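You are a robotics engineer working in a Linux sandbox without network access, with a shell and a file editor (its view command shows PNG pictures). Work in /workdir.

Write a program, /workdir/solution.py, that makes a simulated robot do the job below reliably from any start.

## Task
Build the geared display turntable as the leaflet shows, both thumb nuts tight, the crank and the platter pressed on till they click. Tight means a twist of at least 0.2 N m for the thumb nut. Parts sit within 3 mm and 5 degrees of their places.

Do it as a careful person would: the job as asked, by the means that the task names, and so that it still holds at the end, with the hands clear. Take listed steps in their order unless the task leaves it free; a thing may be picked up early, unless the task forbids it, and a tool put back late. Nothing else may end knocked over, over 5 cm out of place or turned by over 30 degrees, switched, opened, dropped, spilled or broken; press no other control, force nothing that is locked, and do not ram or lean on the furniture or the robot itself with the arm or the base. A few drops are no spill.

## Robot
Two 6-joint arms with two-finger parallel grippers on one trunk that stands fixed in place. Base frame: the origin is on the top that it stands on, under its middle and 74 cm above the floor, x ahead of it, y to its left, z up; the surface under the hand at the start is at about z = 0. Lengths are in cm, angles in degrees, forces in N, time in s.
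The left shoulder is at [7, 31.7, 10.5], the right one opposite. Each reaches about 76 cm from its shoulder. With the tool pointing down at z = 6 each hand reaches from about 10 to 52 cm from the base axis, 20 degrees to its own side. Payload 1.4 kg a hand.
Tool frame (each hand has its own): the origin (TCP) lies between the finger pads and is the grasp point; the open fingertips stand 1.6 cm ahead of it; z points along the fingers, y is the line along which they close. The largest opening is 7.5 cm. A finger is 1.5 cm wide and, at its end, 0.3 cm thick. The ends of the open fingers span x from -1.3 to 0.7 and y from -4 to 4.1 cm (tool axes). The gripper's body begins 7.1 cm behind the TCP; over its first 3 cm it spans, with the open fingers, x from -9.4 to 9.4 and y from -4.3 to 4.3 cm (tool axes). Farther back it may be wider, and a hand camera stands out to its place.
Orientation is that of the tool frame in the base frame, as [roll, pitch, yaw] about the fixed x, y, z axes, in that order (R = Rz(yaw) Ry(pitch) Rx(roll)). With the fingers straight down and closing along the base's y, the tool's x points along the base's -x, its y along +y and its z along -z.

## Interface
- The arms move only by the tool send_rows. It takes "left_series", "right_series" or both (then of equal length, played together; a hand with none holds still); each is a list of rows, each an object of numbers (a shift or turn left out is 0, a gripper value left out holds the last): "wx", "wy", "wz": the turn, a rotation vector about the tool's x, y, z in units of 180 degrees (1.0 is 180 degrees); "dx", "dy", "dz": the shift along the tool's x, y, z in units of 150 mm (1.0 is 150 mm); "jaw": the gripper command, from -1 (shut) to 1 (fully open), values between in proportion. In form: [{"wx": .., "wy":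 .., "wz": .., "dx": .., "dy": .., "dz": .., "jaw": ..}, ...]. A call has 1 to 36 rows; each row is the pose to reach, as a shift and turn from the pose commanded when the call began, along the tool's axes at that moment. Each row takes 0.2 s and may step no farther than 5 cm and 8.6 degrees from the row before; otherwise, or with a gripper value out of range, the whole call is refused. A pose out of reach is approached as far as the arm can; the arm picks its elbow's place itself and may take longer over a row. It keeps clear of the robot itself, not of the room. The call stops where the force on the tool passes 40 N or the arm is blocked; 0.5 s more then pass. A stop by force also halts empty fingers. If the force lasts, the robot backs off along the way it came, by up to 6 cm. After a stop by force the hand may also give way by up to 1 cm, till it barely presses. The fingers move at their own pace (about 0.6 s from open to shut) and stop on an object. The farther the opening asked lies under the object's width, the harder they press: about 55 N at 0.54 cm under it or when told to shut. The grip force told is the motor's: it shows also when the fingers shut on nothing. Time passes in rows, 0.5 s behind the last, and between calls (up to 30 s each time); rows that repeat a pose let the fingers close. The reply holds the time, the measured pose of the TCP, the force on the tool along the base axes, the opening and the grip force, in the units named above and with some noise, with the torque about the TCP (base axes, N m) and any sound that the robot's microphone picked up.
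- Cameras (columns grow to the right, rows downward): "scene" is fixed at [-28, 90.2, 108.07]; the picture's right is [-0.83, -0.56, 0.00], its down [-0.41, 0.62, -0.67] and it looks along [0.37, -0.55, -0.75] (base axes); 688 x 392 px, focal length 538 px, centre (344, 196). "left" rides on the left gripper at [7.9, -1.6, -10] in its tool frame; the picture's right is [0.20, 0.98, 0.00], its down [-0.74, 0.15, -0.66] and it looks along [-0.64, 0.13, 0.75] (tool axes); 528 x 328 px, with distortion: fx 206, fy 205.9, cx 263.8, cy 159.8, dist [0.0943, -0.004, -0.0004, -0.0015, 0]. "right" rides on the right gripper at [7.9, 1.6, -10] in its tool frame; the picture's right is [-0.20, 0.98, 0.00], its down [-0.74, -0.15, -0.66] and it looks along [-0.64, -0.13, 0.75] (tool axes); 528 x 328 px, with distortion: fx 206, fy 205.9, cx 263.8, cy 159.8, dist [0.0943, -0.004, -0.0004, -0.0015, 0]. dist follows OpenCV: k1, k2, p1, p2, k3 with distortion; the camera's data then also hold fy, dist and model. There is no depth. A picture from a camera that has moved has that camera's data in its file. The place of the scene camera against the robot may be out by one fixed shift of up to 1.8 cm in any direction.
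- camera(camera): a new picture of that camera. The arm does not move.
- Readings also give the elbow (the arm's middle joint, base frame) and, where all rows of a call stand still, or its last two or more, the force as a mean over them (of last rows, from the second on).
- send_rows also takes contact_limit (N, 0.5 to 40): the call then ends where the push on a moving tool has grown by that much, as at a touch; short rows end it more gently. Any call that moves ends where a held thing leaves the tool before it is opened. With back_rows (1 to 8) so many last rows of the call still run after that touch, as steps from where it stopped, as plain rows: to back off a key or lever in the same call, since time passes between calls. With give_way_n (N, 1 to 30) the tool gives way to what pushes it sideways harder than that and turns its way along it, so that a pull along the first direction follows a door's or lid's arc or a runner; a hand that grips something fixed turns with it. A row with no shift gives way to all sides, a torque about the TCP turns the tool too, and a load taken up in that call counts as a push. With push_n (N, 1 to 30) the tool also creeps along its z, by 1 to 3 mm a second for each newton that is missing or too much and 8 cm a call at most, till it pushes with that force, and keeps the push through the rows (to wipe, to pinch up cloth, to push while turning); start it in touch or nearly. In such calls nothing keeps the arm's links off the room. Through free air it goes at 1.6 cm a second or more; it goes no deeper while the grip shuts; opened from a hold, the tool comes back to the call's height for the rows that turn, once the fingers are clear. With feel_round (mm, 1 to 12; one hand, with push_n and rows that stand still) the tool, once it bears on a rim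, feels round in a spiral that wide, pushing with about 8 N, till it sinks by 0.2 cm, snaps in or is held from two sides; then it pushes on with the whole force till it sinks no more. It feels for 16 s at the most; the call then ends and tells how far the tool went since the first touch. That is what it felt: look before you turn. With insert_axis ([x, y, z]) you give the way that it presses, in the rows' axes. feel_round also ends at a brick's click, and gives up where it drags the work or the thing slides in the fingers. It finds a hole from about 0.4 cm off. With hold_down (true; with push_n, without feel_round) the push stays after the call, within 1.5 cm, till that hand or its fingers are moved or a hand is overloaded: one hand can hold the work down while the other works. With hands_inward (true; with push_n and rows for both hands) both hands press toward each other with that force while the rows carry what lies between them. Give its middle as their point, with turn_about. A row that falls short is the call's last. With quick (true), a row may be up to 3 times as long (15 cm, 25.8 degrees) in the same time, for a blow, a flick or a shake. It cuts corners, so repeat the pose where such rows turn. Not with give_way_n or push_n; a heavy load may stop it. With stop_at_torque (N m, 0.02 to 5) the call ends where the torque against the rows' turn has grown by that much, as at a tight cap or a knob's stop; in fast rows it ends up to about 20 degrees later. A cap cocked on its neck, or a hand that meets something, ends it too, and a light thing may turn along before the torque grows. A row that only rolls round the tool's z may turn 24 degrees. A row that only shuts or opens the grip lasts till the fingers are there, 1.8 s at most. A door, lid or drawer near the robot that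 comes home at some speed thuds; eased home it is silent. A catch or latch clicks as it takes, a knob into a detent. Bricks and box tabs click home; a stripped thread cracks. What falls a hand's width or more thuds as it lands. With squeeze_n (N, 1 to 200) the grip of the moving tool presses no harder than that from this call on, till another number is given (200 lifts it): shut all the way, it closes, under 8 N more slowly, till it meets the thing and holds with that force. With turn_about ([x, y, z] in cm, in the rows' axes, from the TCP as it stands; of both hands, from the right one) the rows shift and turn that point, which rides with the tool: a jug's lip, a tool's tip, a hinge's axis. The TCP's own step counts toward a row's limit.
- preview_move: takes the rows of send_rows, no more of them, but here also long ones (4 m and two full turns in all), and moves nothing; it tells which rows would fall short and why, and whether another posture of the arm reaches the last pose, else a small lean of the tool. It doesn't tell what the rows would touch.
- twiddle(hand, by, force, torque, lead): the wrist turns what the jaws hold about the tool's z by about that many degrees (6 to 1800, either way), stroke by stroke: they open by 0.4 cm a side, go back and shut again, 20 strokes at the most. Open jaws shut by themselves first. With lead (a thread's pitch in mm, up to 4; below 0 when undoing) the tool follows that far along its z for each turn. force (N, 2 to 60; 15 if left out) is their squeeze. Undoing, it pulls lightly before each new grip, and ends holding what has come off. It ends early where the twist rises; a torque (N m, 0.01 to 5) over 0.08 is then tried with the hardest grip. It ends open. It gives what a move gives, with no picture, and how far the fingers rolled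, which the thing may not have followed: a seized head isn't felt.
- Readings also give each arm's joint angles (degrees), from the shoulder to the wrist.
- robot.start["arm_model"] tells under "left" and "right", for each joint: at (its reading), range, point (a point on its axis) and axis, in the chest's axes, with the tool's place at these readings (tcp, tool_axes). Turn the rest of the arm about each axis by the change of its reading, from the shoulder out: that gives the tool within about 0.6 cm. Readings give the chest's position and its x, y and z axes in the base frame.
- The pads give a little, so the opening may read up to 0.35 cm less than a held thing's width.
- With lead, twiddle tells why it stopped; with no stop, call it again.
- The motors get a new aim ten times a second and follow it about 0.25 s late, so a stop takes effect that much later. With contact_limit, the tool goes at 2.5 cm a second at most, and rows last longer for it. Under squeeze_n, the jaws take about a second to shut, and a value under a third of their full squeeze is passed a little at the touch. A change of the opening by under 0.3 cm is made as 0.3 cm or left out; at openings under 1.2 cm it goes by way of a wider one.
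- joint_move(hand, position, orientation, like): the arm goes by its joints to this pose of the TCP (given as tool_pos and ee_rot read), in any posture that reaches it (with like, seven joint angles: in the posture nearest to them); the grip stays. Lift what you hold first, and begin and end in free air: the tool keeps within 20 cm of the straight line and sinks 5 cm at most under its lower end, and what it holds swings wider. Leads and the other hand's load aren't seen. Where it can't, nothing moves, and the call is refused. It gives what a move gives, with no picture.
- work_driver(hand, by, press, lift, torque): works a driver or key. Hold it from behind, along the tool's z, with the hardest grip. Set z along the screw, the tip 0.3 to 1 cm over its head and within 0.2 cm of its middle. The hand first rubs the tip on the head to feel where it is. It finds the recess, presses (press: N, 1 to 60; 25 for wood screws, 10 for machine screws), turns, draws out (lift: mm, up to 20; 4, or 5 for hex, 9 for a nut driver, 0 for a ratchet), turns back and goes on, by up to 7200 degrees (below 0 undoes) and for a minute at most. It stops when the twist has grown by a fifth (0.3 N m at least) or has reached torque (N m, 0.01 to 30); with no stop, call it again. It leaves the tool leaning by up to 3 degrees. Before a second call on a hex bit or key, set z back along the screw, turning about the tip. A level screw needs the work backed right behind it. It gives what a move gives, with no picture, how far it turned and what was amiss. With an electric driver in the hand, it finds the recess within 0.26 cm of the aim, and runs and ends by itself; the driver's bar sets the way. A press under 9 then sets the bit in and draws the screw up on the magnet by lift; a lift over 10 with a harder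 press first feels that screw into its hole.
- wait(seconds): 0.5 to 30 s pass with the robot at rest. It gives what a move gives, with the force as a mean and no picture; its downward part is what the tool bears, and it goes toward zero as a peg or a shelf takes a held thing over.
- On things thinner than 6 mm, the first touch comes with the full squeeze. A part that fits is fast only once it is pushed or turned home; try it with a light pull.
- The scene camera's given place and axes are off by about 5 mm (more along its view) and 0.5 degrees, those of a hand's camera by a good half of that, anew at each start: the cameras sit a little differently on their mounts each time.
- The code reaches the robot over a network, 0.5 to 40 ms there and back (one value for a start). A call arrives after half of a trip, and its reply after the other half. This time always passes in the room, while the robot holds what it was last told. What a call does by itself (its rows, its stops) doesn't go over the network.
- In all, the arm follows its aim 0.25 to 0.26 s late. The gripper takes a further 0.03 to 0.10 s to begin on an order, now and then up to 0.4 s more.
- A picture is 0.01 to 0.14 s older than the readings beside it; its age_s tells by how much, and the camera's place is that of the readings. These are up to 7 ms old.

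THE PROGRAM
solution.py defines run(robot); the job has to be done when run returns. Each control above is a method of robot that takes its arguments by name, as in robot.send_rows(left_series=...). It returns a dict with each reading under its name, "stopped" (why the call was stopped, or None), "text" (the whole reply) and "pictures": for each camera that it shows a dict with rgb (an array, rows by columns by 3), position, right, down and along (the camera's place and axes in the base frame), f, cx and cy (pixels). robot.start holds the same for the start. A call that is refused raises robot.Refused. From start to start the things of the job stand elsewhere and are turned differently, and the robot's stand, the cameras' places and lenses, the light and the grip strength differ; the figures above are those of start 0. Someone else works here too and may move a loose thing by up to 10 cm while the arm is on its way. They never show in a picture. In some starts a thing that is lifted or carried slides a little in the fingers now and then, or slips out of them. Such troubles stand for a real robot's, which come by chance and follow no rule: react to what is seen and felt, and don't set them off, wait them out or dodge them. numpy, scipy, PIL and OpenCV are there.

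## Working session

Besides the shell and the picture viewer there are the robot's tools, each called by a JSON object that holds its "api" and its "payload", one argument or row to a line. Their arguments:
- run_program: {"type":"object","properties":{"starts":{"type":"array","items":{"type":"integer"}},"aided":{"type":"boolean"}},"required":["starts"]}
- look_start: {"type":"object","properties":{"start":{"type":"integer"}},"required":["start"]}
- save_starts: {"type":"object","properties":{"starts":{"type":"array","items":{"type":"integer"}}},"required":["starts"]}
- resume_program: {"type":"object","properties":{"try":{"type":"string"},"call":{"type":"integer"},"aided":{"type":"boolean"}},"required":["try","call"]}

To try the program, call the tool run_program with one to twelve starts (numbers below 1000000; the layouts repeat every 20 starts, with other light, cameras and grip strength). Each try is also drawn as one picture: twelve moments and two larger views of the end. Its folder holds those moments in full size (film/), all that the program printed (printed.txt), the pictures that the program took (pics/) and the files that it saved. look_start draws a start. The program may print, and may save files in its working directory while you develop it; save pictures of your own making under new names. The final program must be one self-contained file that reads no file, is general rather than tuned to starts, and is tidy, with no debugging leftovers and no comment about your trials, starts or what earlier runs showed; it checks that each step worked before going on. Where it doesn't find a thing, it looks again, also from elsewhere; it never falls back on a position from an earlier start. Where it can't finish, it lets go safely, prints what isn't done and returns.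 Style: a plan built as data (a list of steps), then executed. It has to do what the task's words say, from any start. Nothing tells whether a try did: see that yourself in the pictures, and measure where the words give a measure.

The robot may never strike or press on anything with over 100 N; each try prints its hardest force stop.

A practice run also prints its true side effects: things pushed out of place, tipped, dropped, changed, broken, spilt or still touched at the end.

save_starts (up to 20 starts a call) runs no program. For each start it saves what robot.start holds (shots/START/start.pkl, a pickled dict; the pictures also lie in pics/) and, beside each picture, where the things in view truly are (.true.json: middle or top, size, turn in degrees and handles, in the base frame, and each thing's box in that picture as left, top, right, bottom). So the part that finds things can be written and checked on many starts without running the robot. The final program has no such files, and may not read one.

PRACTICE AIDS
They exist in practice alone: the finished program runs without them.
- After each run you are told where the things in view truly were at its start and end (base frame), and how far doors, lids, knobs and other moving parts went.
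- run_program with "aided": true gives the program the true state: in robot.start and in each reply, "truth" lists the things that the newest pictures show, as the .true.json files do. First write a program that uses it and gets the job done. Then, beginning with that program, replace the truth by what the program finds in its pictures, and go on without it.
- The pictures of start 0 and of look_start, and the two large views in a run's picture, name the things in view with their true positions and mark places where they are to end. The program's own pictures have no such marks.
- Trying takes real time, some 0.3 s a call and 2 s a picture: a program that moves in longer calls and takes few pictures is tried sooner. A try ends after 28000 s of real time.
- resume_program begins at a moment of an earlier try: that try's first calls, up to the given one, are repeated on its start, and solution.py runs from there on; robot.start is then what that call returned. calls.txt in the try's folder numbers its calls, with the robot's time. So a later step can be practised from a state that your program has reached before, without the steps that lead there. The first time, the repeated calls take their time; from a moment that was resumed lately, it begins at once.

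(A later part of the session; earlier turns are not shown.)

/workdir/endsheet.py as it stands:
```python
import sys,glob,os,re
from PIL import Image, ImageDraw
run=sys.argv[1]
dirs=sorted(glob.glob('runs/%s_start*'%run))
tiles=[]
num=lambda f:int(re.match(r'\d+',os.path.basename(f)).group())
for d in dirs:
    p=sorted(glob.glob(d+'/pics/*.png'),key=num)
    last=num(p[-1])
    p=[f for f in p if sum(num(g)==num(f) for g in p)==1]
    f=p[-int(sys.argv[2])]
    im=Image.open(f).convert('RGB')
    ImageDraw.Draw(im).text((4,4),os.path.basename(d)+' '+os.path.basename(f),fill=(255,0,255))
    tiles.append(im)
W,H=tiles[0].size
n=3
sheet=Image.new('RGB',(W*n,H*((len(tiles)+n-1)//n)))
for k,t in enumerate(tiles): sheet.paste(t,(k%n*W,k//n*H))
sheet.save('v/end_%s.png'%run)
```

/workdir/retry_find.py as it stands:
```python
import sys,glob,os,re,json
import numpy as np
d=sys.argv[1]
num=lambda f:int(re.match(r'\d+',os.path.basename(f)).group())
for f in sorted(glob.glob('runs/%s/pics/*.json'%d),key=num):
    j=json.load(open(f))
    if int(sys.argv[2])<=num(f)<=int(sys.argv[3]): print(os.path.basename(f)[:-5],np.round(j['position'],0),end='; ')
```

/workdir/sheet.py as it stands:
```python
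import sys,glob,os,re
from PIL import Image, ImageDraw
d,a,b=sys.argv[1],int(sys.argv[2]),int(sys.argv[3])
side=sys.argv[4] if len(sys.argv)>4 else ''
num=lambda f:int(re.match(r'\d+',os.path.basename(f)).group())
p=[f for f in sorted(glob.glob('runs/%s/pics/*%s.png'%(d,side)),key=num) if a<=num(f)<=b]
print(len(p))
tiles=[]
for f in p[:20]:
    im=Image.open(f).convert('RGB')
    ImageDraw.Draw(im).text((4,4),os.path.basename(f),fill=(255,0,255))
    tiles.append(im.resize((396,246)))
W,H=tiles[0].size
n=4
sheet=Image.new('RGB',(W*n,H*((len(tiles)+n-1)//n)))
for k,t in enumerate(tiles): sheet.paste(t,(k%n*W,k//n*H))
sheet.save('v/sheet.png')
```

```bash
cd /workdir; cat src/d_arm.py src/g_motion.py
```

```text
# ---------------------------------------------------------------- arms

JOINTS = [0, 1, 3, 4, 5, 6]
DOWN = np.diag([-1.0, 1.0, -1.0])
STIFFNESS = np.array([80, 80, 80, 10, 10, 10.0])       # N m per radian
FRICTION = np.array([0.45, 1.05, 1.0, 0.8, 0.8, 0.85])  # degrees by which a moving joint trails
SCATTER = np.array([0.07, 0.18, 0.2, 0.12, 0.07, 0.12])  # degrees by which a joint's landing varies
WOBBLE = 2.5 * np.array([1, 1, -1, 1, 1, 1])
SHOULDER = 1
FULL_OPENING = 7.5


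class Trouble(Exception):
    """A step did not go as it should."""


class Chain:
    """Kinematics of one arm, in joint readings (degrees)."""

    def __init__(self, model, chest):
        self.zero = np.array(model['at'])[JOINTS]
        self.range = np.array(model['range'])[JOINTS]
        self.points = apply(chest, np.array(model['point'])[JOINTS])
        self.axes = unit(np.array(model['axis'])[JOINTS]) @ chest[:3, :3].T
        self.home = chest @ pose(model['tcp'], true_rotation(np.array(model['tool_axes']).T))

    def links(self, q):
        """Tool pose, and each joint's point and axis."""
        R, t, points, axes = np.eye(3), np.zeros(3), np.zeros((6, 3)), np.zeros((6, 3))
        for k, angle in enumerate((q - self.zero) * DEG):
            points[k], axes[k] = R @ self.points[k] + t, R @ self.axes[k]
            R = R @ turn(self.axes[k] * angle)
            t = points[k] - R @ self.points[k]
        return pose(t, R) @ self.home, points, axes

    def tool(self, q):
        return self.links(q)[0]

    def jacobian(self, q, point=(0, 0, 0)):
        """Tool pose, and the twist of a point of the tool per degree of each joint."""
        T, points, axes = self.links(q)
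        return T, np.c_[np.cross(axes, apply(T, point) - points), axes].T * DEG

    def solve(self, T, q):
        q = np.array(q, float)
        for _ in range(30):
            here, J = self.jacobian(q)
            miss = gap(T, here)
            if abs(miss).max() < 2e-5:
                return q
            step = np.linalg.lstsq(J, miss, rcond=1e-6)[0]
            q += step * min(1, 25 / abs(step).max())
        return None

    def room(self, q):
        """Degrees left to the nearest joint limit."""
        return min((q - self.range[:, 0]).min(), (self.range[:, 1] - q).min())


class Arm:
    """Drives one arm by its joint readings, leading each joint by the angle that friction costs."""

    def __init__(self, link, side):
        start = link.reading
        self.link, self.side = link, side
        self.chain = Chain(start['arm_model'][side], pose(start['chest position'], np.array(start['chest axes']).T))
        self.shoulder = self.chain.points[0]
        self.q = self.chain.zero
        self.read()
        self.command = self.chain.tool(self.q)
        self.aim, self.astray = self.q.copy(), False
        self.trail = np.array([-FRICTION, FRICTION])
        link.arms.append(self)

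    def __getitem__(self, name):
        return self.link.reading[self.side + '_' + name]

    def read(self):
        told = pose(self['tool_pos'], Rotation.from_euler('xyz', self['ee_rot'], degrees=True).as_matrix())
        angles = np.array(self['joint angles'])[JOINTS]
        T, J = self.chain.jacobian(angles)
        weight = np.r_[[1 / 0.015] * 3, [1 / (0.05 * DEG)] * 3][:, None]
        self.q = angles + np.linalg.lstsq(np.vstack([J * weight, np.eye(6) / 0.05]),
                                          np.r_[gap(told, T) * weight[:, 0], np.zeros(6)], rcond=None)[0]
        self.width = self['grip_width']

    def find_aim(self):
        """Rows count from an aim that a stop leaves unknown; a wobble in free air tells it, as friction evens out."""
        middle, leads = np.clip(self.q, self.chain.range[:, 0] + 4, self.chain.range[:, 1] - 4), []
        for way in (1, -1, 1, -1, 1):
            self.must(self.send([middle + way * WOBBLE] * 2))
            leads.append(self.aim - self.q)
        self.aim = self.aim - np.mean(leads[1:], 0)
        self.command, self.astray = self.chain.tool(self.aim), False
        self.trail = np.array([-FRICTION, FRICTION])

    def halted(self, aim=None):
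        self.aim = self.q.copy() if aim is None else aim
        self.command, self.astray = self.chain.tool(self.aim), True

    def series(self, poses, opening=None):
        """The robot's rows for these poses of the tool."""
        jaw = {} if opening is None else {'jaw': float(np.clip(2 * opening / FULL_OPENING - 1, -1, 1))}
        rows, before = [], np.zeros(3)
        for step in (inverse(self.command) @ T for T in poses):
            roll = turn_vector(step[:3, :3]) / np.pi
            before = min(roll, roll - 2 * unit(roll), key=lambda way: norm(way - before))      # goes on past half a turn
            rows.append(dict(zip(('dx', 'dy', 'dz', 'wx', 'wy', 'wz'), np.r_[step[:3, 3] / 15, before].tolist()), **jaw))
        return {self.side + '_series': rows}

    def send(self, aims, opening=None, **options):
        """Plays joint aims as rows; returns why the robot stopped, or None."""
        path, last = [], self.aim
        for q in aims:
            q = np.clip(q, self.chain.range[:, 0] + 0.3, self.chain.range[:, 1] - 0.3)
            step = gap(self.chain.tool(q), self.chain.tool(last))
            n = int(max(norm(step[:3]) / 4.5, norm(step[3:]) / DEG / 7.8)) + 1
            path += [last + (q - last) * k / n for k in range(1, n + 1)]
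            last = q
        for first in range(0, len(path), 36):
            chunk = path[first:first + 36]
            reply = self.link.call('send_rows', **self.series(map(self.chain.tool, chunk), opening), **options)
            short = re.search(r'out of reach.*?row (\d+)', reply['text'])
            if reply['stopped'] or short:
                self.halted(None if reply['stopped'] else ([self.aim] + chunk)[min(int(short[1]) - 1, len(chunk))])
                return reply['stopped'] or 'out of reach'
            self.command, self.aim = self.chain.tool(chunk[-1]), chunk[-1]
        return None

    def must(self, stopped):
        if stopped:
            raise Trouble('the %s hand was stopped: %s' % (self.side, stopped))

    def slack(self):
        """The aim at which no joint is pulled either way."""
        return self.q + self.trail.mean(0)

    def follow(self, path, rest=2, learn=True, extra=0.0, **options):
        """Moves the joints along a path of readings; extra is added to the aims, as for a push."""
        start, last, aims = self.q.copy(), self.q.copy(), []
        pull = np.zeros(6)
        for q in path:
            pull = np.clip(pull + (q - last) / 0.04, -1, 1)
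            aims.append(q + self.trail.mean(0) + pull * np.diff(self.trail, axis=0)[0] / 2)
            last = q
        aims = list(np.array(aims) + extra)
        stopped = self.send(aims + aims[-1:] * rest, **options)
        if learn and not stopped and not self.astray:
            for j in np.flatnonzero((abs(pull) > 0.99) & (abs(self.q - start) > 0.5)):
                way = int(pull[j] > 0)
                known = pull[j] * (0.65 * self.trail[way, j] + 0.35 * (self.aim[j] - self.q[j]))
                self.trail[way, j] = pull[j] * np.clip(known, 0.2 * FRICTION[j], 2.0 * FRICTION[j])
        return stopped

    def correction(self, goal, point, tolerance):
        """The joint steps that best bring a point of the tool to where it is at the joint goal, and the miss.

        What a swing of the shoulder would mend counts as height. Each joint that moves lands a little off,
        so only those move that are worth it.
        """
        J = self.chain.jacobian(self.q, point)[1]
        J[:2] -= np.outer(J[:2, SHOULDER] / J[2, SHOULDER], J[2])
        J /= tolerance[:, None]
        miss = J @ (goal - self.q)
        best, least = np.zeros(6), np.inf
        for count in range(1, 7):
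            for chosen in map(list, itertools.combinations(range(6), count)):
                part = J[:, chosen]
                step = np.linalg.solve(part.T @ part + 0.3 * np.eye(count), part.T @ miss)
                cost = ((miss - part @ step) ** 2).sum() + ((part * SCATTER[chosen]) ** 2).sum() + 0.3 * step @ step
                if cost < least and abs(step).min() > 0.04:
                    best, least = np.zeros(6), cost
                    best[chosen] = step
        return best, norm(miss)

    def settle(self, goal, point=(0, 0, 0), across=0.04, height=0.15, spin=3.0, tries=12):
        """Nudges the joints until a point of the tool is that near to its goal; a joint that sticks is led farther."""
        tolerance, boost = np.array([across, across, height, 1.0 * DEG, 1.0 * DEG, spin * DEG]), np.zeros(6)
        for attempt in range(tries):
            step, miss = self.correction(goal, point, tolerance)
            if miss < 1.1 + 0.7 * attempt / tries or not step.any():
                break
            before = self.q
            boost *= boost * step >= 0
            self.must(self.follow([self.q + step], rest=1, learn=False, extra=boost * (step != 0)))
            gained = (self.q - before) * np.sign(step)
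            boost = np.where(gained < 0.5 * abs(step), boost + 0.13 * np.sign(step), boost * (step == 0))

    def bear_down(self, point, depth, force, done=lambda: False):
        """Lowers a point of the tool by the shoulder alone, which keeps it on a known arc.

        Tells whether it sank by depth before the push reached force.
        """
        def height():
            return apply(self.chain.tool(self.q), point)[2]

        goal, rest, wanted = height() - depth, self.slack(), self.q[SHOULDER]
        per_newton = self.push_aim(-UP, point)
        lever = -self.chain.jacobian(self.q, point)[1][2, SHOULDER]
        while height() > goal and not done():
            push = (wanted - self.q[SHOULDER]) / per_newton[SHOULDER]
            if push > force:
                return False
            wanted = max(wanted, self.q[SHOULDER]) + np.clip(height() - goal + 0.1, 0.2, 0.35) / lever
            aim = rest + per_newton * max(0.0, push - 1)
            aim[SHOULDER] = wanted + self.trail[1, SHOULDER]
            self.must(self.send([(self.aim + aim) / 2, aim]))
        return True

    def wiggle(self, point, force, strength):
        """Presses a point of the tool down while side forces of that strength (N), and twists to match, rock it to and fro."""
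        rest, phases = self.slack(), np.arange(30) * 2 * np.pi
        loads = [self.push_aim((strength * np.cos(a / 7), strength * np.sin(a / 7), -force), point,
                               (0, 0, 0.06 * strength * np.sin(a / 10))) for a in phases]
        self.must(self.send([rest + load + np.clip(load / 0.1, -1, 1) * FRICTION for load in loads]))
        self.must(self.send([self.slack()] * 2))

    def push_aim(self, force, point=(0, 0, 0), torque=(0, 0, 0), q=None):
        """How far the aims must lie beyond the joints for a force (N) at a point of the tool, and a torque (N m)."""
        J = self.chain.jacobian(self.q if q is None else q, point)[1] / DEG
        return J.T @ np.r_[np.asarray(force) / 100, torque] / STIFFNESS / DEG


class Link:
    """The robot with its latest readings, and the number of clicks that it has heard."""

    clicks = 0

    def __init__(self, robot):
        self.robot, self.reading, self.arms = robot, dict(robot.start), []

    def call(self, name, **arguments):
        try:
            reply = getattr(self.robot, name)(**arguments)
        except self.robot.Refused as refusal:
            raise Trouble('the robot refused a move: %s' % refusal) from refusal
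        self.clicks += bool(re.search('snap|click', str(reply.get('heard'))))
        if 'clock' in reply:
            self.reading.update(reply)
            for arm in self.arms:
                arm.read()
        return reply


# ---------------------------------------------------------------- moving about

SAFE_HEIGHT = 13.5


def attitude(heading, pitch=0.0):
    """Fingers down, the camera looking toward heading; pitch swings the fingers that way too."""
    return yawed(heading) @ turn((0, -pitch * DEG, 0)) @ DOWN


def raised(T, height=SAFE_HEIGHT):
    return shifted(T, UP * max(0.0, height - T[2, 3]))


class Table:
    """The two hands and all that is known to stand around them."""

    def __init__(self, robot):
        self.link, self.belief = Link(robot), Belief()
        self.hands = {side: Hand(self.link, side, self.belief) for side in ('left', 'right')}
        self.base = Fixture(self.belief, BASE)
        self.trays = {'left': Fixture(self.belief, GEAR_TRAY), 'right': Fixture(self.belief, PLATTER_TRAY)}
        self.fixtures = [*self.trays.values(), self.base]
        self.parts = []

    def other(self, hand):
        return self.hands['left' if hand.side == 'right' else 'right']

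    def standing(self, but=None):
        """The bodies of everything on the table."""
        return [body for fixture in self.fixtures if fixture.known for body in fixture.bodies()] + \
            [part.body() for part in self.parts if isinstance(part.carrier, Fixture) and part is not but]

    def leaflet(self):
        """The leaflet leans back somewhere behind the trays; this is the nearest that it can be."""
        edges = [apply(f.T, f.shapes[0].solids[0].corners())[:, 0].max() for f in self.fixtures if f.known]
        return max(edges + [39.0]) + 1.5

    def surroundings(self, hand, but=None):
        """A function that tells at given joints how far the fingers stay clear, the rest of the arm, and the hand of its own arm."""
        things, wall = self.standing(but) + [MAST], self.leaflet()

        def clearance(q, *widths):
            balls = hand.balls(q, widths)
            near = np.vstack([balls.fingers, balls.hand, balls.forearm])
            room = near[:, 2].copy()
            for body in things:
                if (norm(near[:, :3] - apply(body.T, body.middle)) - near[:, 3]).min() < body.reach + 2:
                    room = np.minimum(room, body.distance(near[:, :3]))
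            room = np.minimum(room, (wall + 0.45 * near[:, 2] - near[:, 0]) * 0.91) - near[:, 3]
            count = len(balls.fingers)
            return room[:count].min(), room[count:].min(), apart(np.vstack(balls[:2]), balls.upper_arm)

        return clearance

    def line(self, hand, T, step=2.0, start=None):
        """Joint readings along the straight way of the tool to T."""
        q = hand.q if start is None else start
        origin = hand.tool(q)
        way = gap(T, origin)
        count = int(max(norm(way[:3]) / step, norm(way[3:]) / DEG / 6)) + 1
        path = []
        for k in range(1, count + 1):
            q = hand.joints_for(nudged(origin, way * k / count), q)
            if q is None or hand.chain.room(q) < -1:
                raise Trouble('the %s hand cannot reach there' % hand.side)
            path.append(q)
        return path

    def swing(self, hand, start, goal, step=3.0):
        """Joint readings from start to goal that neither dip below the straight way's height nor graze the own arm."""
        heights = hand.tool(start)[2, 3], hand.tool(goal)[2, 3]
        length = max(norm(hand.tool(start)[:3, 3] - hand.tool(goal)[:3, 3]) / step, abs(goal - start).max() / 6.5)
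        need, path = min(2.0, hand.elbow_room(start), hand.elbow_room(goal)), []
        for share in np.linspace(0, 1, int(length * 1.3) + 3)[1:]:
            share -= 0.3 * np.sin(2 * np.pi * share) / (2 * np.pi)
            q = start + (goal - start) * share
            T, height = hand.tool(q), np.interp(share, (0, 1), heights)
            higher = hand.joints_for(raised(T, height), q) if T[2, 3] < height - 0.3 else q
            path.append(hand.stretched(q if higher is None else higher, need))
        return path

    def above(self, hand, T, near=None, insist=False):
        """Joint readings at a safe height over T, or None; the fingers swing outward if the arm is short."""
        axis = unit(np.cross(T[:3, 3] - hand.shoulder, UP))
        for swing, need in ((0, 4), (7, 4), (14, 4), (21, 2), (0, 0), (10, 0)):
            q = hand.joints_for(nudged(raised(T), np.r_[0, 0, 0, axis * swing * DEG]), near)
            if q is not None and hand.room(q) > need:
                return q
        if insist:
            raise Trouble('the %s hand cannot get above there' % hand.side)
        return None

    def lift_off(self, hand):
        """Joint readings that take the hand up to a safe height."""
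        if hand.T[2, 3] > SAFE_HEIGHT - 0.5:
            return [hand.q]
        return self.line(hand, hand.tool(self.above(hand, hand.T, hand.q, insist=True)))

    def route(self, hand, T):
        """Up, across and down again to T."""
        up, goal = self.lift_off(hand), self.above(hand, T, insist=True)
        return up + self.swing(hand, up[-1], goal) + self.line(hand, T, start=goal)

    @staticmethod
    def move(hand, path, **options):
        hand.must(hand.follow(path, **options))

    def rise(self, hand, height, **options):
        self.move(hand, self.line(hand, shifted(hand.T, UP * height), min(0.7, height / 2)), **options)

    def withdraw(self):
        """A hand that was posted close to the other one goes back the way it came."""
        for hand in self.hands.values():
            way, hand.way_back = hand.way_back, []
            if way:
                self.move(hand, way)

    def ready(self, hand):
        self.withdraw()
        if hand.astray:
            way = self.lift_off(hand)
            self.move(hand, way[:-1] + [hand.stretched(way[-1], 3.0)])
            hand.find_aim()

    def go(self, hand, T, **options):
        """Takes the hand to T; the other one makes way first if it has to."""
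        self.ready(hand)
        way, other = self.route(hand, T), self.other(hand)
        shell = other.shell(other.q)
        if min(hand.keeps_off(q, shell) for q in way) < 1:
            self.park(other)
        self.move(hand, way, **options)

    def park(self, hand):
        self.ready(hand)
        side = np.sign(hand.shoulder[1])
        T = pose((25, 43 * side, SAFE_HEIGHT), attitude(33 * side, 12))
        if norm(gap(T, hand.T)) > 3:
            self.move(hand, self.route(hand, T))
```

{"api": "run_program", "payload": {
  "starts": [234,235,236,237,238,239,240,241,242,243,244,245]
}}

```text
start 234: the program ran to its end; ended at 2328 s after 1285 calls; force stops 0; side effects: none; picture: runs/045_start234/film.png
truly, at the start (base frame, cm): turntable base middle [27.6, 5.1, 2.8], turned 170.0 degrees; axle middle [22.3, 30.5, 3.0], turned -90.0 degrees; axle middle [22.3, 26.5, 3.0], turned -90.0 degrees; small gear middle [26.2, 28.1, 2.4], turned -43.0 degrees; double gear middle [32.5, 30.0, 1.4], turned -90.0 degrees; tall gear middle [32.5, 22.5, 3.0], turned -90.0 degrees; spacer middle [30.8, 36.5, 1.8], turned -60.0 degrees; bridge middle [22.3, -22.5, 1.7], turned -90.0 degrees; thumb nut middle [28.1, -14.0, 1.2], turned -90.0 degrees; thumb nut middle [30.5, -20.5, 1.2], turned 118.0 degrees; hand crank middle [36.1, -13.2, 1.9], turned 93.0 degrees; platter middle [30.9, -27.8, 2.3], turned 89.0 degrees; gear tray middle [28.5, 29.5, 1.0], turned -90.0 degrees; platter tray middle [29.5, -22.5, 0.7], turned -90.0 degrees; turntable leaflet middle [53.6, -3.0, 13.3], turned -89.0 degrees
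truly, at the end (base frame, cm): turntable base middle [27.6, 5.1, 2.8], turned 170.0 degrees; thumb nut middle [36.2, 3.6, 5.3], turned 119.0 degrees; gear tray middle [28.5, 29.5, 1.0], turned -90.0 degrees; platter tray middle [29.5, -22.5, 0.7], turned -90.0 degrees
yellow axle: the yellow axle is not where it was
first spacer: the first spacer is not where it was
The turntable is built.

start 235: the program ran to its end; ended at 2108 s after 1169 calls; force stops 0; side effects: none; picture: runs/045_start235/film.png
truly, at the start (base frame, cm): turntable base middle [22.1, 5.6, 2.8], turned 21.0 degrees; axle middle [17.6, 29.9, 3.0], turned -85.0 degrees; axle middle [17.9, 25.9, 3.0], turned -85.0 degrees; axle middle [18.3, 22.0, 3.0], turned -85.0 degrees; small gear middle [27.1, 37.1, 2.4], turned -85.0 degrees; double gear middle [27.8, 30.4, 1.4], turned -85.0 degrees; tall gear middle [25.3, 22.4, 3.0], turned -62.0 degrees; spacer middle [21.5, 36.0, 1.8], turned 97.0 degrees; spacer middle [15.7, 34.9, 1.8], turned 110.0 degrees; bridge middle [17.4, -21.2, 1.7], turned -97.0 degrees; thumb nut middle [22.0, -21.9, 1.2], turned -14.0 degrees; hand crank middle [29.0, -14.0, 1.9], turned 148.0 degrees; platter middle [26.0, -31.1, 2.3], turned 124.0 degrees; gear tray middle [23.8, 29.5, 1.0], turned -85.0 degrees; platter tray middle [24.6, -22.1, 0.7], turned -97.0 degrees; turntable leaflet middle [51.1, 4.1, 13.3], turned -92.0 degrees
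truly, at the end (base frame, cm): turntable base middle [22.1, 5.7, 2.8], turned 21.0 degrees; small gear middle [17.9, 4.1, 4.1], turned -141.0 degrees; double gear middle [21.6, 5.5, 3.1], turned -141.0 degrees; tall gear middle [25.3, 6.9, 4.7], turned -86.0 degrees; spacer middle [13.9, 2.6, 2.8], turned 4.0 degrees; bridge middle [22.1, 5.7, 4.3], turned 21.0 degrees; thumb nut middle [30.3, 8.8, 5.3], turned -81.0 degrees; thumb nut middle [13.8, 2.5, 5.3], turned 8.0 degrees; hand crank middle [17.9, 4.1, 6.6], turned -130.0 degrees; platter middle [25.3, 6.9, 8.2], turned -169.0 degrees; gear tray middle [23.9, 29.5, 1.0], turned -84.0 degrees; platter tray middle [24.6, -22.1, 0.7], turned -97.0 degrees
The turntable is built.

start 236: the program ran to its end; ended at 2009 s after 1090 calls; force stops 0; side effects: none; picture: runs/045_start236/film.png
truly, at the start (base frame, cm): turntable base middle [24.6, 1.5, 2.8], turned 177.0 degrees; small gear middle [25.8, 28.6, 2.4], turned 168.0 degrees; double gear middle [32.5, 30.0, 1.4], turned -90.0 degrees; tall gear middle [33.8, 19.8, 3.0], turned 174.0 degrees; spacer middle [30.1, 35.7, 1.8], turned 133.0 degrees; spacer middle [25.3, 22.3, 1.8], turned 111.0 degrees; bridge middle [22.3, -22.5, 1.7], turned -90.0 degrees; thumb nut middle [28.1, -14.0, 1.2], turned -90.0 degrees; thumb nut middle [28.1, -19.2, 1.2], turned -90.0 degrees; hand crank middle [35.7, -21.3, 1.9], turned -69.0 degrees; platter middle [32.9, -29.3, 2.3], turned -2.0 degrees; gear tray middle [28.5, 29.5, 1.0], turned -90.0 degrees; platter tray middle [29.5, -22.5, 0.7], turned -90.0 degrees; turntable leaflet middle [55.2, 9.0, 13.3], turned -79.0 degrees
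truly, at the end (base frame, cm): turntable base middle [24.6, 1.5, 2.8], turned 177.0 degrees; double gear middle [25.1, 1.5, 3.1], turned -136.0 degrees; bridge middle [24.6, 1.5, 4.3], turned 177.0 degrees; thumb nut middle [33.4, 1.0, 5.3], turned 1.0 degrees; thumb nut middle [15.8, 2.0, 5.3], turned -54.0 degrees; hand crank middle [29.1, 1.2, 6.6], turned 56.0 degrees; platter middle [21.1, 1.7, 8.2], turned -45.0 degrees; gear tray middle [28.5, 29.5, 1.0], turned -90.0 degrees; platter tray middle [29.5, -22.5, 0.7], turned -90.0 degrees; turntable leaflet middle [55.2, 9.0, 13.3], turned -79.0 degrees
The turntable is built.

start 237: the program ran to its end; ended at 2054 s after 1165 calls; force stops 0; side effects: none; picture: runs/045_start237/film.png
truly, at the start (base frame, cm): turntable base middle [29.3, 3.7, 2.8], turned -106.0 degrees; axle middle [22.3, 30.5, 3.0], turned -90.0 degrees; axle middle [22.3, 26.5, 3.0], turned -90.0 degrees; axle middle [22.3, 22.5, 3.0], turned -90.0 degrees; small gear middle [32.5, 36.7, 2.4], turned -90.0 degrees; double gear middle [32.5, 30.0, 1.4], turned -90.0 degrees; tall gear middle [32.5, 22.5, 3.0], turned -90.0 degrees; spacer middle [25.3, 30.6, 1.8], turned -36.0 degrees; spacer middle [27.3, 24.8, 1.8], turned 71.0 degrees; bridge middle [21.7, -22.5, 1.7], turned -100.0 degrees; thumb nut middle [28.9, -15.2, 1.2], turned -100.0 degrees; thumb nut middle [28.0, -20.3, 1.2], turned -100.0 degrees; hand crank middle [35.5, -14.3, 1.9], turned -11.0 degrees; platter middle [34.6, -30.4, 2.3], turned -10.0 degrees; gear tray middle [28.5, 29.5, 1.0], turned -90.0 degrees; platter tray middle [28.8, -23.8, 0.7], turned -100.0 degrees
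truly, at the end (base frame, cm): turntable base middle [29.2, 3.8, 2.8], turned -106.0 degrees; small gear middle [30.5, 8.1, 4.1], turned -151.0 degrees; double gear middle [29.3, 4.3, 3.1], turned -124.0 degrees; tall gear middle [28.2, 0.4, 4.7], turned -125.0 degrees; spacer middle [26.7, -4.6, 2.8], turned 54.0 degrees; bridge middle [29.2, 3.7, 4.3], turned -107.0 degrees; thumb nut middle [31.7, 12.2, 5.3], turned -100.0 degrees; thumb nut middle [26.8, -4.7, 5.3], turned -98.0 degrees; hand crank middle [30.5, 8.1, 6.6], turned -25.0 degrees; platter middle [28.2, 0.4, 8.2], turned 136.0 degrees; gear tray middle [28.6, 29.5, 1.0], turned -90.0 degrees; platter tray middle [28.8, -23.8, 0.7], turned -100.0 degrees; turntable leaflet middle [57.1, 10.9, 13.3], turned -100.0 degrees
The turntable is built.

start 238: the program ran to its end; ended at 1985 s after 1070 calls; force stops 0; side effects: none; picture: runs/045_start238/film.png
truly, at the start (base frame, cm): turntable base middle [24.0, -1.1, 2.8], turned 10.0 degrees; small gear middle [33.4, 29.8, 2.4], turned -95.0 degrees; double gear middle [32.8, 23.2, 1.4], turned -95.0 degrees; tall gear middle [26.5, 14.1, 3.0], turned -88.0 degrees; spacer middle [27.7, 26.9, 1.8], turned -95.0 degrees; spacer middle [22.0, 29.2, 1.8], turned -87.0 degrees; bridge middle [22.6, -29.7, 1.7], turned -84.0 degrees; thumb nut middle [29.4, -19.5, 1.2], turned -112.0 degrees; thumb nut middle [35.7, -19.2, 1.2], turned 123.0 degrees; hand crank middle [29.2, -36.5, 1.9], turned -27.0 degrees; platter middle [37.6, -36.0, 2.3], turned 11.0 degrees; platter tray middle [29.8, -28.9, 0.7], turned -84.0 degrees; gear tray middle [28.8, 23.0, 1.0], turned -95.0 degrees; turntable leaflet middle [55.3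, -8.4, 13.3], turned -92.0 degrees
truly, at the end (base frame, cm): turntable base middle [24.0, -1.1, 2.8], turned 10.0 degrees; double gear middle [23.5, -1.2, 3.1], turned -141.0 degrees; bridge middle [24.0, -1.2, 4.3], turned 10.0 degrees; thumb nut middle [15.3, -2.7, 5.3], turned -121.0 degrees; thumb nut middle [32.6, 0.5, 5.3], turned 169.0 degrees; hand crank middle [19.5, -2.0, 6.6], turned 55.0 degrees; platter middle [27.4, -0.5, 8.2], turned -150.0 degrees; platter tray middle [29.8, -28.9, 0.7], turned -84.0 degrees; gear tray middle [28.8, 23.0, 1.0], turned -95.0 degrees; turntable leaflet middle [55.3, -8.4, 13.3], turned -92.0 degrees
red gear: the left hand was stopped: out of reach
The turntable is built.

start 239: the program ran to its end; ended at 2010 s after 1116 calls; force stops 0; side effects: none; picture: runs/045_start239/film.png
truly, at the start (base frame, cm): turntable base middle [26.1, 3.2, 2.8], turned -28.0 degrees; axle middle [23.0, 29.8, 3.0], turned -92.0 degrees; axle middle [22.9, 25.8, 3.0], turned -92.0 degrees; axle middle [22.7, 21.8, 3.0], turned -92.0 degrees; small gear middle [33.5, 35.5, 2.4], turned -92.0 degrees; double gear middle [33.2, 28.8, 1.4], turned -92.0 degrees; tall gear middle [32.9, 21.4, 3.0], turned -92.0 degrees; spacer middle [27.9, 32.4, 1.8], turned -92.0 degrees; spacer middle [26.7, 19.5, 1.8], turned -4.0 degrees; bridge middle [21.4, -20.1, 1.7], turned -104.0 degrees; thumb nut middle [29.1, -13.2, 1.2], turned -104.0 degrees; thumb nut middle [27.8, -18.3, 1.2], turned -104.0 degrees; hand crank middle [35.4, -16.4, 1.9], turned -104.0 degrees; gear tray middle [29.2, 28.5, 1.0], turned -92.0 degrees; platter tray middle [28.4, -21.8, 0.7], turned -104.0 degrees; turntable leaflet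 middle [55.6, 0.1, 13.3], turned -96.0 degrees
truly, at the end (base frame, cm): turntable base middle [26.1, 3.2, 2.8], turned -28.0 degrees; small gear middle [22.1, 5.2, 4.1], turned -170.0 degrees; double gear middle [25.7, 3.4, 3.1], turned -144.0 degrees; tall gear middle [29.2, 1.5, 4.7], turned -117.0 degrees; spacer middle [18.3, 7.2, 2.8], turned 178.0 degrees; spacer middle [33.9, -0.9, 2.8], turned 7.0 degrees; bridge middle [26.1, 3.1, 4.3], turned -28.0 degrees; thumb nut middle [33.9, -0.9, 5.3], turned -58.0 degrees; thumb nut middle [18.3, 7.2, 5.3], turned -132.0 degrees; hand crank middle [22.1, 5.2, 6.6], turned -18.0 degrees; platter middle [29.2, 1.5, 8.2], turned 6.0 degrees; gear tray middle [29.2, 28.5, 1.0], turned -92.0 degrees; platter tray middle [28.3, -21.8, 0.7], turned -104.0 degrees
The turntable is built.

start 240: the program ran to its end; ended at 2316 s after 1420 calls; force stops 0; side effects: none; picture: runs/045_start240/film.png
truly, at the start (base frame, cm): turntable base middle [21.4, 14.0, 2.8], turned -41.0 degrees; axle middle [22.1, 39.8, 3.0], turned -85.0 degrees; axle middle [22.8, 31.8, 3.0], turned -85.0 degrees; small gear middle [31.8, 46.8, 2.4], turned -85.0 degrees; double gear middle [32.3, 40.2, 1.4], turned -85.0 degrees; tall gear middle [33.0, 32.7, 3.0], turned -85.0 degrees; spacer middle [20.5, 42.3, 1.8], turned -108.0 degrees; spacer middle [25.7, 42.5, 1.8], turned -96.0 degrees; bridge middle [21.8, -14.6, 1.7], turned -94.0 degrees; thumb nut middle [26.4, -16.5, 1.2], turned 171.0 degrees; thumb nut middle [27.8, -11.7, 1.2], turned -94.0 degrees; hand crank middle [29.7, -4.8, 1.9], turned 113.0 degrees; platter middle [32.8, -20.5, 2.3], turned -94.0 degrees; platter tray middle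 [29.0, -15.1, 0.7], turned -94.0 degrees; gear tray middle [28.4, 39.3, 1.0], turned -85.0 degrees
truly, at the end (base frame, cm): turntable base middle [21.4, 14.0, 2.8], turned -41.0 degrees; small gear middle [18.0, 16.9, 4.1], turned -162.0 degrees; double gear middle [21.0, 14.3, 3.1], turned -157.0 degrees; tall gear middle [24.0, 11.7, 4.7], turned -143.0 degrees; bridge middle [21.4, 14.0, 4.3], turned -41.0 degrees; thumb nut middle [14.7, 19.8, 5.3], turned 154.0 degrees; thumb nut middle [28.0, 8.3, 5.3], turned 156.0 degrees; hand crank middle [18.0, 16.9, 6.6], turned 165.0 degrees; platter middle [24.0, 11.7, 8.2], turned -39.0 degrees; gear tray middle [28.4, 39.4, 1.0], turned -85.0 degrees; platter tray middle [29.0, -15.0, 0.7], turned -93.0 degrees; turntable leaflet middle [55.4, 20.1, 13.3], turned -100.0 degrees
The turntable is built.

start 241: the program ran to its end; ended at 2077 s after 1129 calls; force stops 0; side effects: none; picture: runs/045_start241/film.png
truly, at the start (base frame, cm): turntable base middle [25.2, -2.4, 2.8], turned 18.0 degrees; small gear middle [33.7, 30.5, 2.4], turned -93.0 degrees; double gear middle [33.4, 23.8, 1.4], turned -93.0 degrees; tall gear middle [31.6, 13.8, 3.0], turned -34.0 degrees; spacer middle [28.1, 27.4, 1.8], turned -93.0 degrees; spacer middle [24.1, 27.6, 1.8], turned -56.0 degrees; bridge middle [21.6, -28.8, 1.7], turned -88.0 degrees; thumb nut middle [35.5, -26.1, 1.2], turned 97.0 degrees; thumb nut middle [27.2, -25.3, 1.2], turned -88.0 degrees; hand crank middle [33.9, -21.3, 1.9], turned -88.0 degrees; platter middle [30.8, -36.2, 2.3], turned -33.0 degrees; platter tray middle [28.7, -28.5, 0.7], turned -88.0 degrees; gear tray middle [29.4, 23.5, 1.0], turned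 -93.0 degrees; turntable leaflet middle [52.8, -3.6, 13.3], turned -93.0 degrees
truly, at the end (base frame, cm): turntable base middle [25.2, -2.4, 2.8], turned 17.0 degrees; double gear middle [24.7, -2.6, 3.1], turned -140.0 degrees; bridge middle [25.1, -2.5, 4.3], turned 17.0 degrees; thumb nut middle [33.6, 0.2, 5.3], turned 125.0 degrees; thumb nut middle [16.8, -5.0, 5.3], turned -62.0 degrees; hand crank middle [20.9, -3.8, 6.6], turned -44.0 degrees; platter middle [28.5, -1.4, 8.2], turned 112.0 degrees; platter tray middle [28.8, -28.5, 0.7], turned -88.0 degrees; gear tray middle [29.4, 23.5, 1.0], turned -92.0 degrees
The turntable is built.

start 242: the program ran to its end; ended at 2148 s after 1183 calls; force stops 0; side effects: none; picture: runs/045_start242/film.png
truly, at the start (base frame, cm): turntable base middle [23.9, 7.4, 2.8], turned 161.0 degrees; axle middle [22.3, 30.5, 3.0], turned -90.0 degrees; axle middle [22.3, 26.5, 3.0], turned -90.0 degrees; axle middle [22.3, 22.5, 3.0], turned -90.0 degrees; small gear middle [32.5, 36.7, 2.4], turned -90.0 degrees; double gear middle [32.5, 30.0, 1.4], turned -90.0 degrees; tall gear middle [32.5, 22.5, 3.0], turned -90.0 degrees; spacer middle [24.9, 30.3, 1.8], turned -112.0 degrees; spacer middle [26.9, 20.2, 1.8], turned -73.0 degrees; bridge middle [22.3, -22.5, 1.7], turned -90.0 degrees; thumb nut middle [28.1, -14.0, 1.2], turned -90.0 degrees; thumb nut middle [27.1, -23.1, 1.2], turned 85.0 degrees; hand crank middle [35.0, -15.5, 1.9], turned -90.0 degrees; platter middle [36.0, -24.5, 2.3], turned 111.0 degrees; gear tray middle [28.5, 29.5, 1.0], turned -90.0 degrees; platter tray middle [29.5, -22.5, 0.7], turned -90.0 degrees
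truly, at the end (base frame, cm): turntable base middle [23.8, 7.3, 2.8], turned 161.0 degrees; tall gear middle [20.5, 8.4, 4.7], turned -132.0 degrees; spacer middle [15.5, 10.2, 2.8], turned -159.0 degrees; bridge middle [23.9, 7.3, 4.3], turned 161.0 degrees; thumb nut middle [15.5, 10.2, 5.3], turned 2.0 degrees; platter middle [20.5, 8.4, 8.2], turned 170.0 degrees; gear tray middle [28.5, 29.5, 1.0], turned -90.0 degrees; platter tray middle [29.5, -22.5, 0.7], turned -90.0 degrees
first spacer: the first spacer is not where it was
bridge: the right hand was stopped: stopped in row 6 (right hand): the held thing left the tool; the commanded pose is now the measured one
bridge: the right hand was stopped: stopped in row 6 (right hand): the held thing left the tool; the commanded pose is now the measured one
The turntable is built.

start 243: the program ran to its end; ended at 2080 s after 1156 calls; force stops 0; side effects: none; picture: runs/045_start243/film.png
truly, at the start (base frame, cm): turntable base middle [21.7, 5.9, 2.8], turned -90.0 degrees; axle middle [22.3, 30.5, 3.0], turned -90.0 degrees; axle middle [22.3, 26.5, 3.0], turned -90.0 degrees; axle middle [22.3, 22.5, 3.0], turned -90.0 degrees; small gear middle [30.6, 36.4, 2.4], turned -76.0 degrees; double gear middle [32.5, 30.0, 1.4], turned -90.0 degrees; tall gear middle [31.8, 20.6, 3.1], turned -112.0 degrees; spacer middle [26.5, 36.9, 1.8], turned 71.0 degrees; spacer middle [26.9, 31.7, 1.8], turned -158.0 degrees; bridge middle [22.3, -22.5, 1.7], turned -90.0 degrees; thumb nut middle [28.1, -14.0, 1.2], turned -90.0 degrees; thumb nut middle [26.3, -18.1, 1.2], turned -90.0 degrees; hand crank middle [35.0, -15.5, 1.9], turned -90.0 degrees; platter middle [35.4, -31.5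, 2.3], turned 52.0 degrees; gear tray middle [28.5, 29.5, 1.0], turned -90.0 degrees; platter tray middle [29.5, -22.5, 0.7], turned -90.0 degrees
truly, at the end (base frame, cm): turntable base middle [21.7, 6.0, 2.8], turned -90.0 degrees; small gear middle [21.7, 10.5, 4.1], turned -138.0 degrees; double gear middle [21.7, 6.5, 3.1], turned -147.0 degrees; tall gear middle [21.7, 2.5, 4.7], turned -157.0 degrees; bridge middle [21.7, 6.0, 4.3], turned -90.0 degrees; thumb nut middle [21.7, -2.8, 5.3], turned -90.0 degrees; thumb nut middle [21.7, 14.8, 5.3], turned -59.0 degrees; hand crank middle [21.7, 10.5, 6.6], turned -45.0 degrees; platter middle [21.7, 2.5, 8.2], turned 10.0 degrees; gear tray middle [28.6, 29.6, 1.0], turned -90.0 degrees; platter tray middle [29.5, -22.5, 0.7], turned -90.0 degrees
red axle: the red axle is not where it was
The turntable is built.

start 244: the program ran to its end; ended at 2088 s after 1288 calls; force stops 0; side effects: none; picture: runs/045_start244/film.png
truly, at the start (base frame, cm): turntable base middle [27.7, -11.4, 2.8], turned -174.0 degrees; axle middle [21.5, 20.6, 3.0], turned -94.0 degrees; axle middle [21.2, 16.6, 3.0], turned -94.0 degrees; axle middle [20.9, 12.6, 3.0], turned -94.0 degrees; small gear middle [32.1, 26.1, 2.4], turned -94.0 degrees; double gear middle [31.6, 19.4, 1.4], turned -94.0 degrees; tall gear middle [31.1, 11.9, 3.0], turned -94.0 degrees; spacer middle [23.9, 24.8, 1.8], turned 43.0 degrees; bridge middle [20.6, -31.4, 1.7], turned -89.0 degrees; thumb nut middle [28.1, -23.0, 1.2], turned 121.0 degrees; thumb nut middle [30.0, -30.3, 1.2], turned -107.0 degrees; hand crank middle [33.3, -24.2, 1.9], turned -89.0 degrees; platter middle [34.5, -39.5, 2.3],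 turned -25.0 degrees; platter tray middle [27.8, -31.3, 0.7], turned -89.0 degrees; gear tray middle [27.6, 19.2, 1.0], turned -94.0 degrees; turntable leaflet middle [57.4, -8.8, 13.3], turned -79.0 degrees
truly, at the end (base frame, cm): turntable base middle [27.7, -11.4, 2.8], turned -174.0 degrees; small gear middle [32.2, -10.9, 4.1], turned -146.0 degrees; double gear middle [28.2, -11.3, 3.1], turned -133.0 degrees; tall gear middle [24.2, -11.8, 4.7], turned -127.0 degrees; spacer middle [36.4, -10.4, 2.8], turned -37.0 degrees; spacer middle [19.0, -12.3, 2.8], turned 43.0 degrees; bridge middle [27.8, -11.4, 4.3], turned -174.0 degrees; thumb nut middle [36.4, -10.5, 5.3], turned 155.0 degrees; thumb nut middle [18.9, -12.3, 5.3], turned -78.0 degrees; hand crank middle [32.2, -10.9, 6.6], turned -66.0 degrees; platter middle [24.2, -11.8, 8.2], turned 25.0 degrees; platter tray middle [27.8, -31.3, 0.7], turned -89.0 degrees; gear tray middle [27.7, 19.2, 1.0], turned -94.0 degrees
The turntable is built.

start 245: the program ran to its end; ended at 2077 s after 1115 calls; force stops 0; side effects: none; picture: runs/045_start245/film.png
truly, at the start (base frame, cm): turntable base middle [22.0, -3.7, 2.8], turned 175.0 degrees; axle middle [22.3, 20.5, 3.0], turned -90.0 degrees; axle middle [22.3, 16.5, 3.0], turned -90.0 degrees; axle middle [22.3, 12.5, 3.0], turned -90.0 degrees; small gear middle [32.5, 26.7, 2.4], turned -90.0 degrees; double gear middle [32.5, 20.0, 1.4], turned -90.0 degrees; tall gear middle [32.5, 12.5, 3.0], turned -90.0 degrees; spacer middle [23.1, 24.1, 1.8], turned 28.0 degrees; spacer middle [25.9, 14.2, 1.8], turned -62.0 degrees; bridge middle [22.6, -33.0, 1.7], turned -83.0 degrees; thumb nut middle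 [28.5, -30.0, 1.2], turned 70.0 degrees; thumb nut middle [33.2, -20.7, 1.2], turned -49.0 degrees; hand crank middle [35.7, -26.8, 1.9], turned -118.0 degrees; platter middle [34.6, -36.8, 2.3], turned -83.0 degrees; platter tray middle [29.8, -32.2, 0.7], turned -83.0 degrees; gear tray middle [28.5, 19.5, 1.0], turned -90.0 degrees
truly, at the end (base frame, cm): turntable base middle [21.9, -3.7, 2.8], turned 175.0 degrees; small gear middle [26.5, -4.1, 4.1], turned -147.0 degrees; double gear middle [22.4, -3.8, 3.1], turned -149.0 degrees; tall gear middle [18.4, -3.4, 4.7], turned -122.0 degrees; bridge middle [22.0, -3.7, 4.3], turned 175.0 degrees; thumb nut middle [30.7, -4.5, 5.3], turned 90.0 degrees; thumb nut middle [13.2, -2.9, 5.3], turned -93.0 degrees; hand crank middle [26.5, -4.1, 6.6], turned -70.0 degrees; platter middle [18.4, -3.4, 8.2], turned -5.0 degrees; platter tray middle [29.9, -32.1, 0.7], turned -83.0 degrees; gear tray middle [28.7, 19.9, 1.0], turned -90.0 degrees
The turntable is built.
```

```bash
cd /workdir; python endsheet.py 045 1; python retry_find.py 045_start242 560 700
```

```text
571_right [ 15. -35.  22.]; 573_right [ 12. -14.  23.]; 582_right [ 20. -28.  17.]; 586_right [ 20. -28.  14.]; 588_right [ 20. -28.  12.]; 607_right [  7. -25.  25.]; 609_right [ 16. -35.  22.]; 611_right [  7. -19.  25.]; 619_right [ 20. -28.  17.]; 622_right [ 20. -28.  15.]; 624_right [ 20. -28.  12.]; 629_right [19. 11. 24.]; 632_left [30. 37. 11.]; 633_right [20. 11. 21.]; 643_left [30. 37. 10.]; 644_right [19. 12. 20.]; 656_left [30. 37. 10.]; 657_right [19. 12. 19.]; 666_left [30. 37. 10.]; 667_right [20. 11. 19.]; 675_left [30. 37. 10.]; 676_right [20. 11. 19.]; 684_left [30. 37. 10.]; 685_right [20. 12. 18.]; 686_left [30. 37. 10.];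 687_right [20. 12. 18.]; 697_left [30. 37. 10.]; 698_right [19. 11. 18.]; 
```

View /workdir/v/end_045.png

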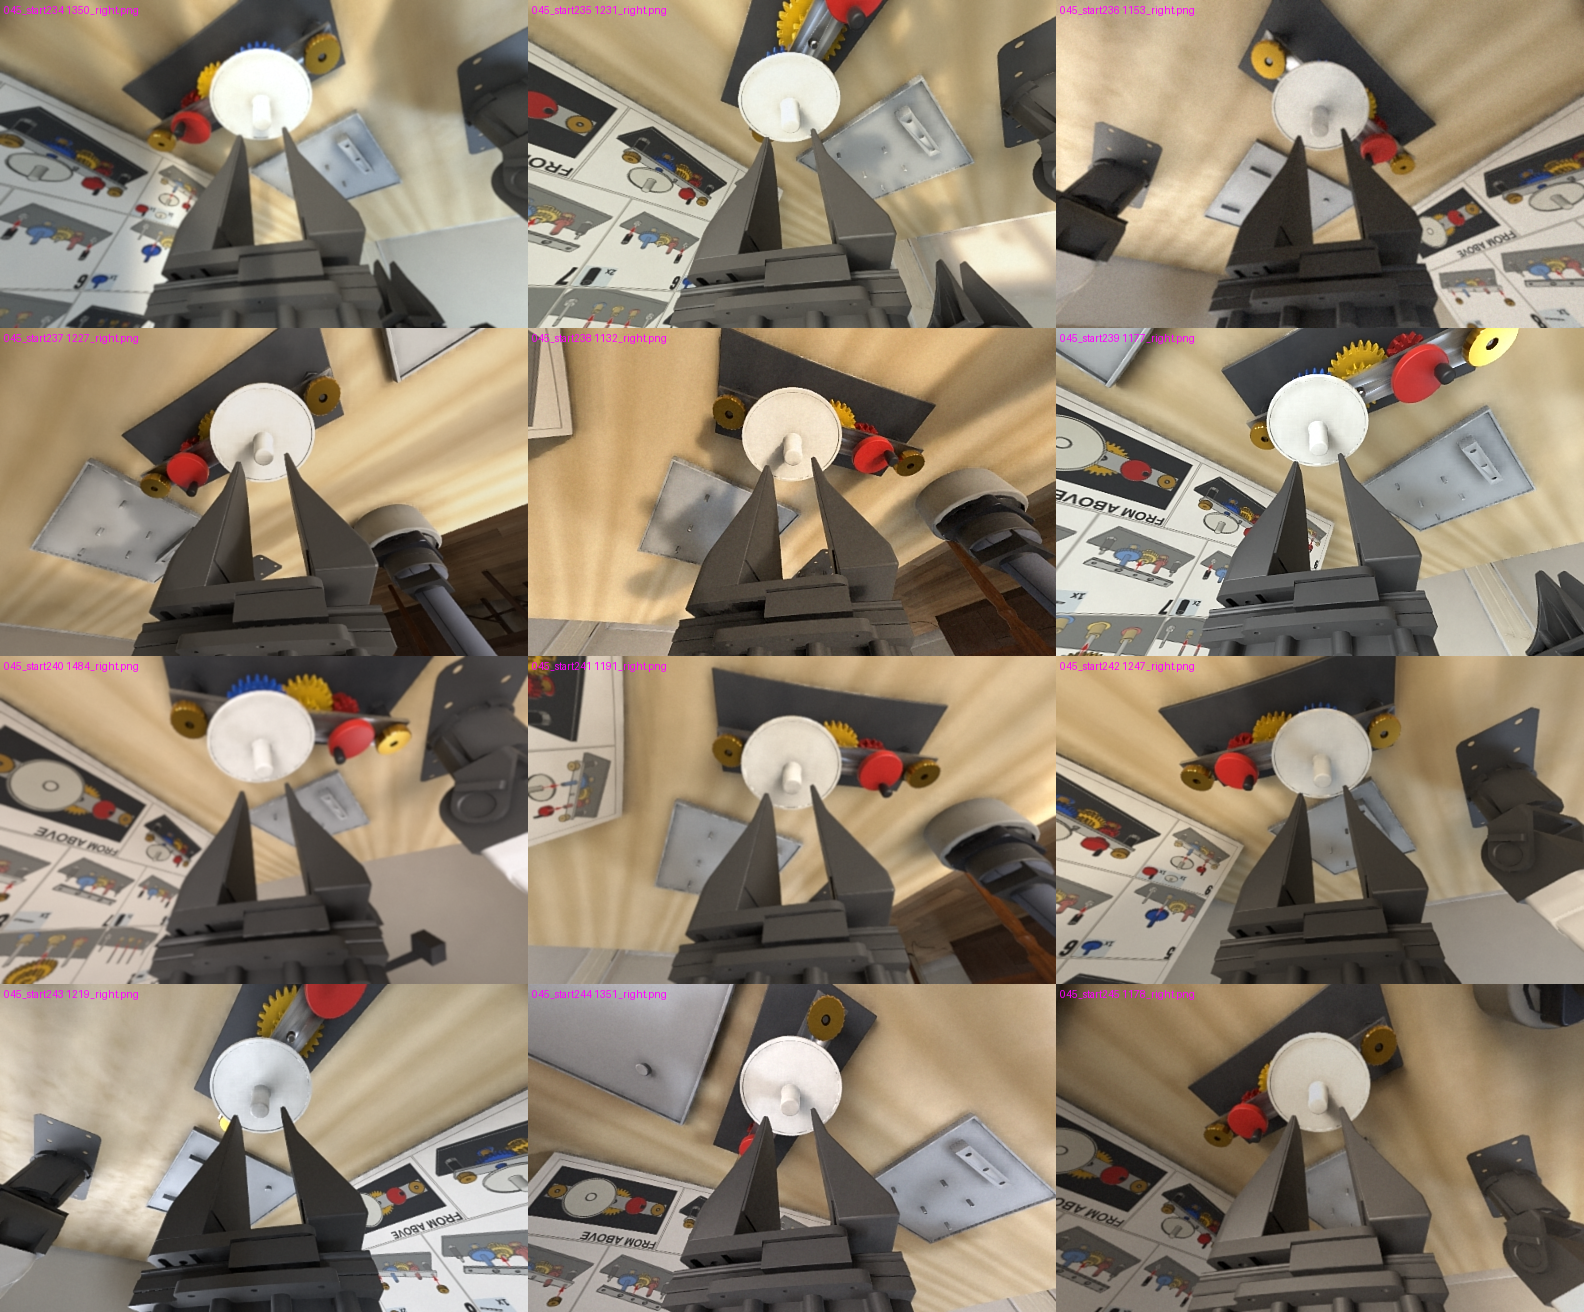

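```bash
cd /workdir; python sheet.py 045_start242 535 635 right; cmp solution.py runs/045_start242/solution.py && cmp solution.py runs/044_start222/solution.py && echo "solution.py is the tested file"
```

```text
16
solution.py is the tested file
```

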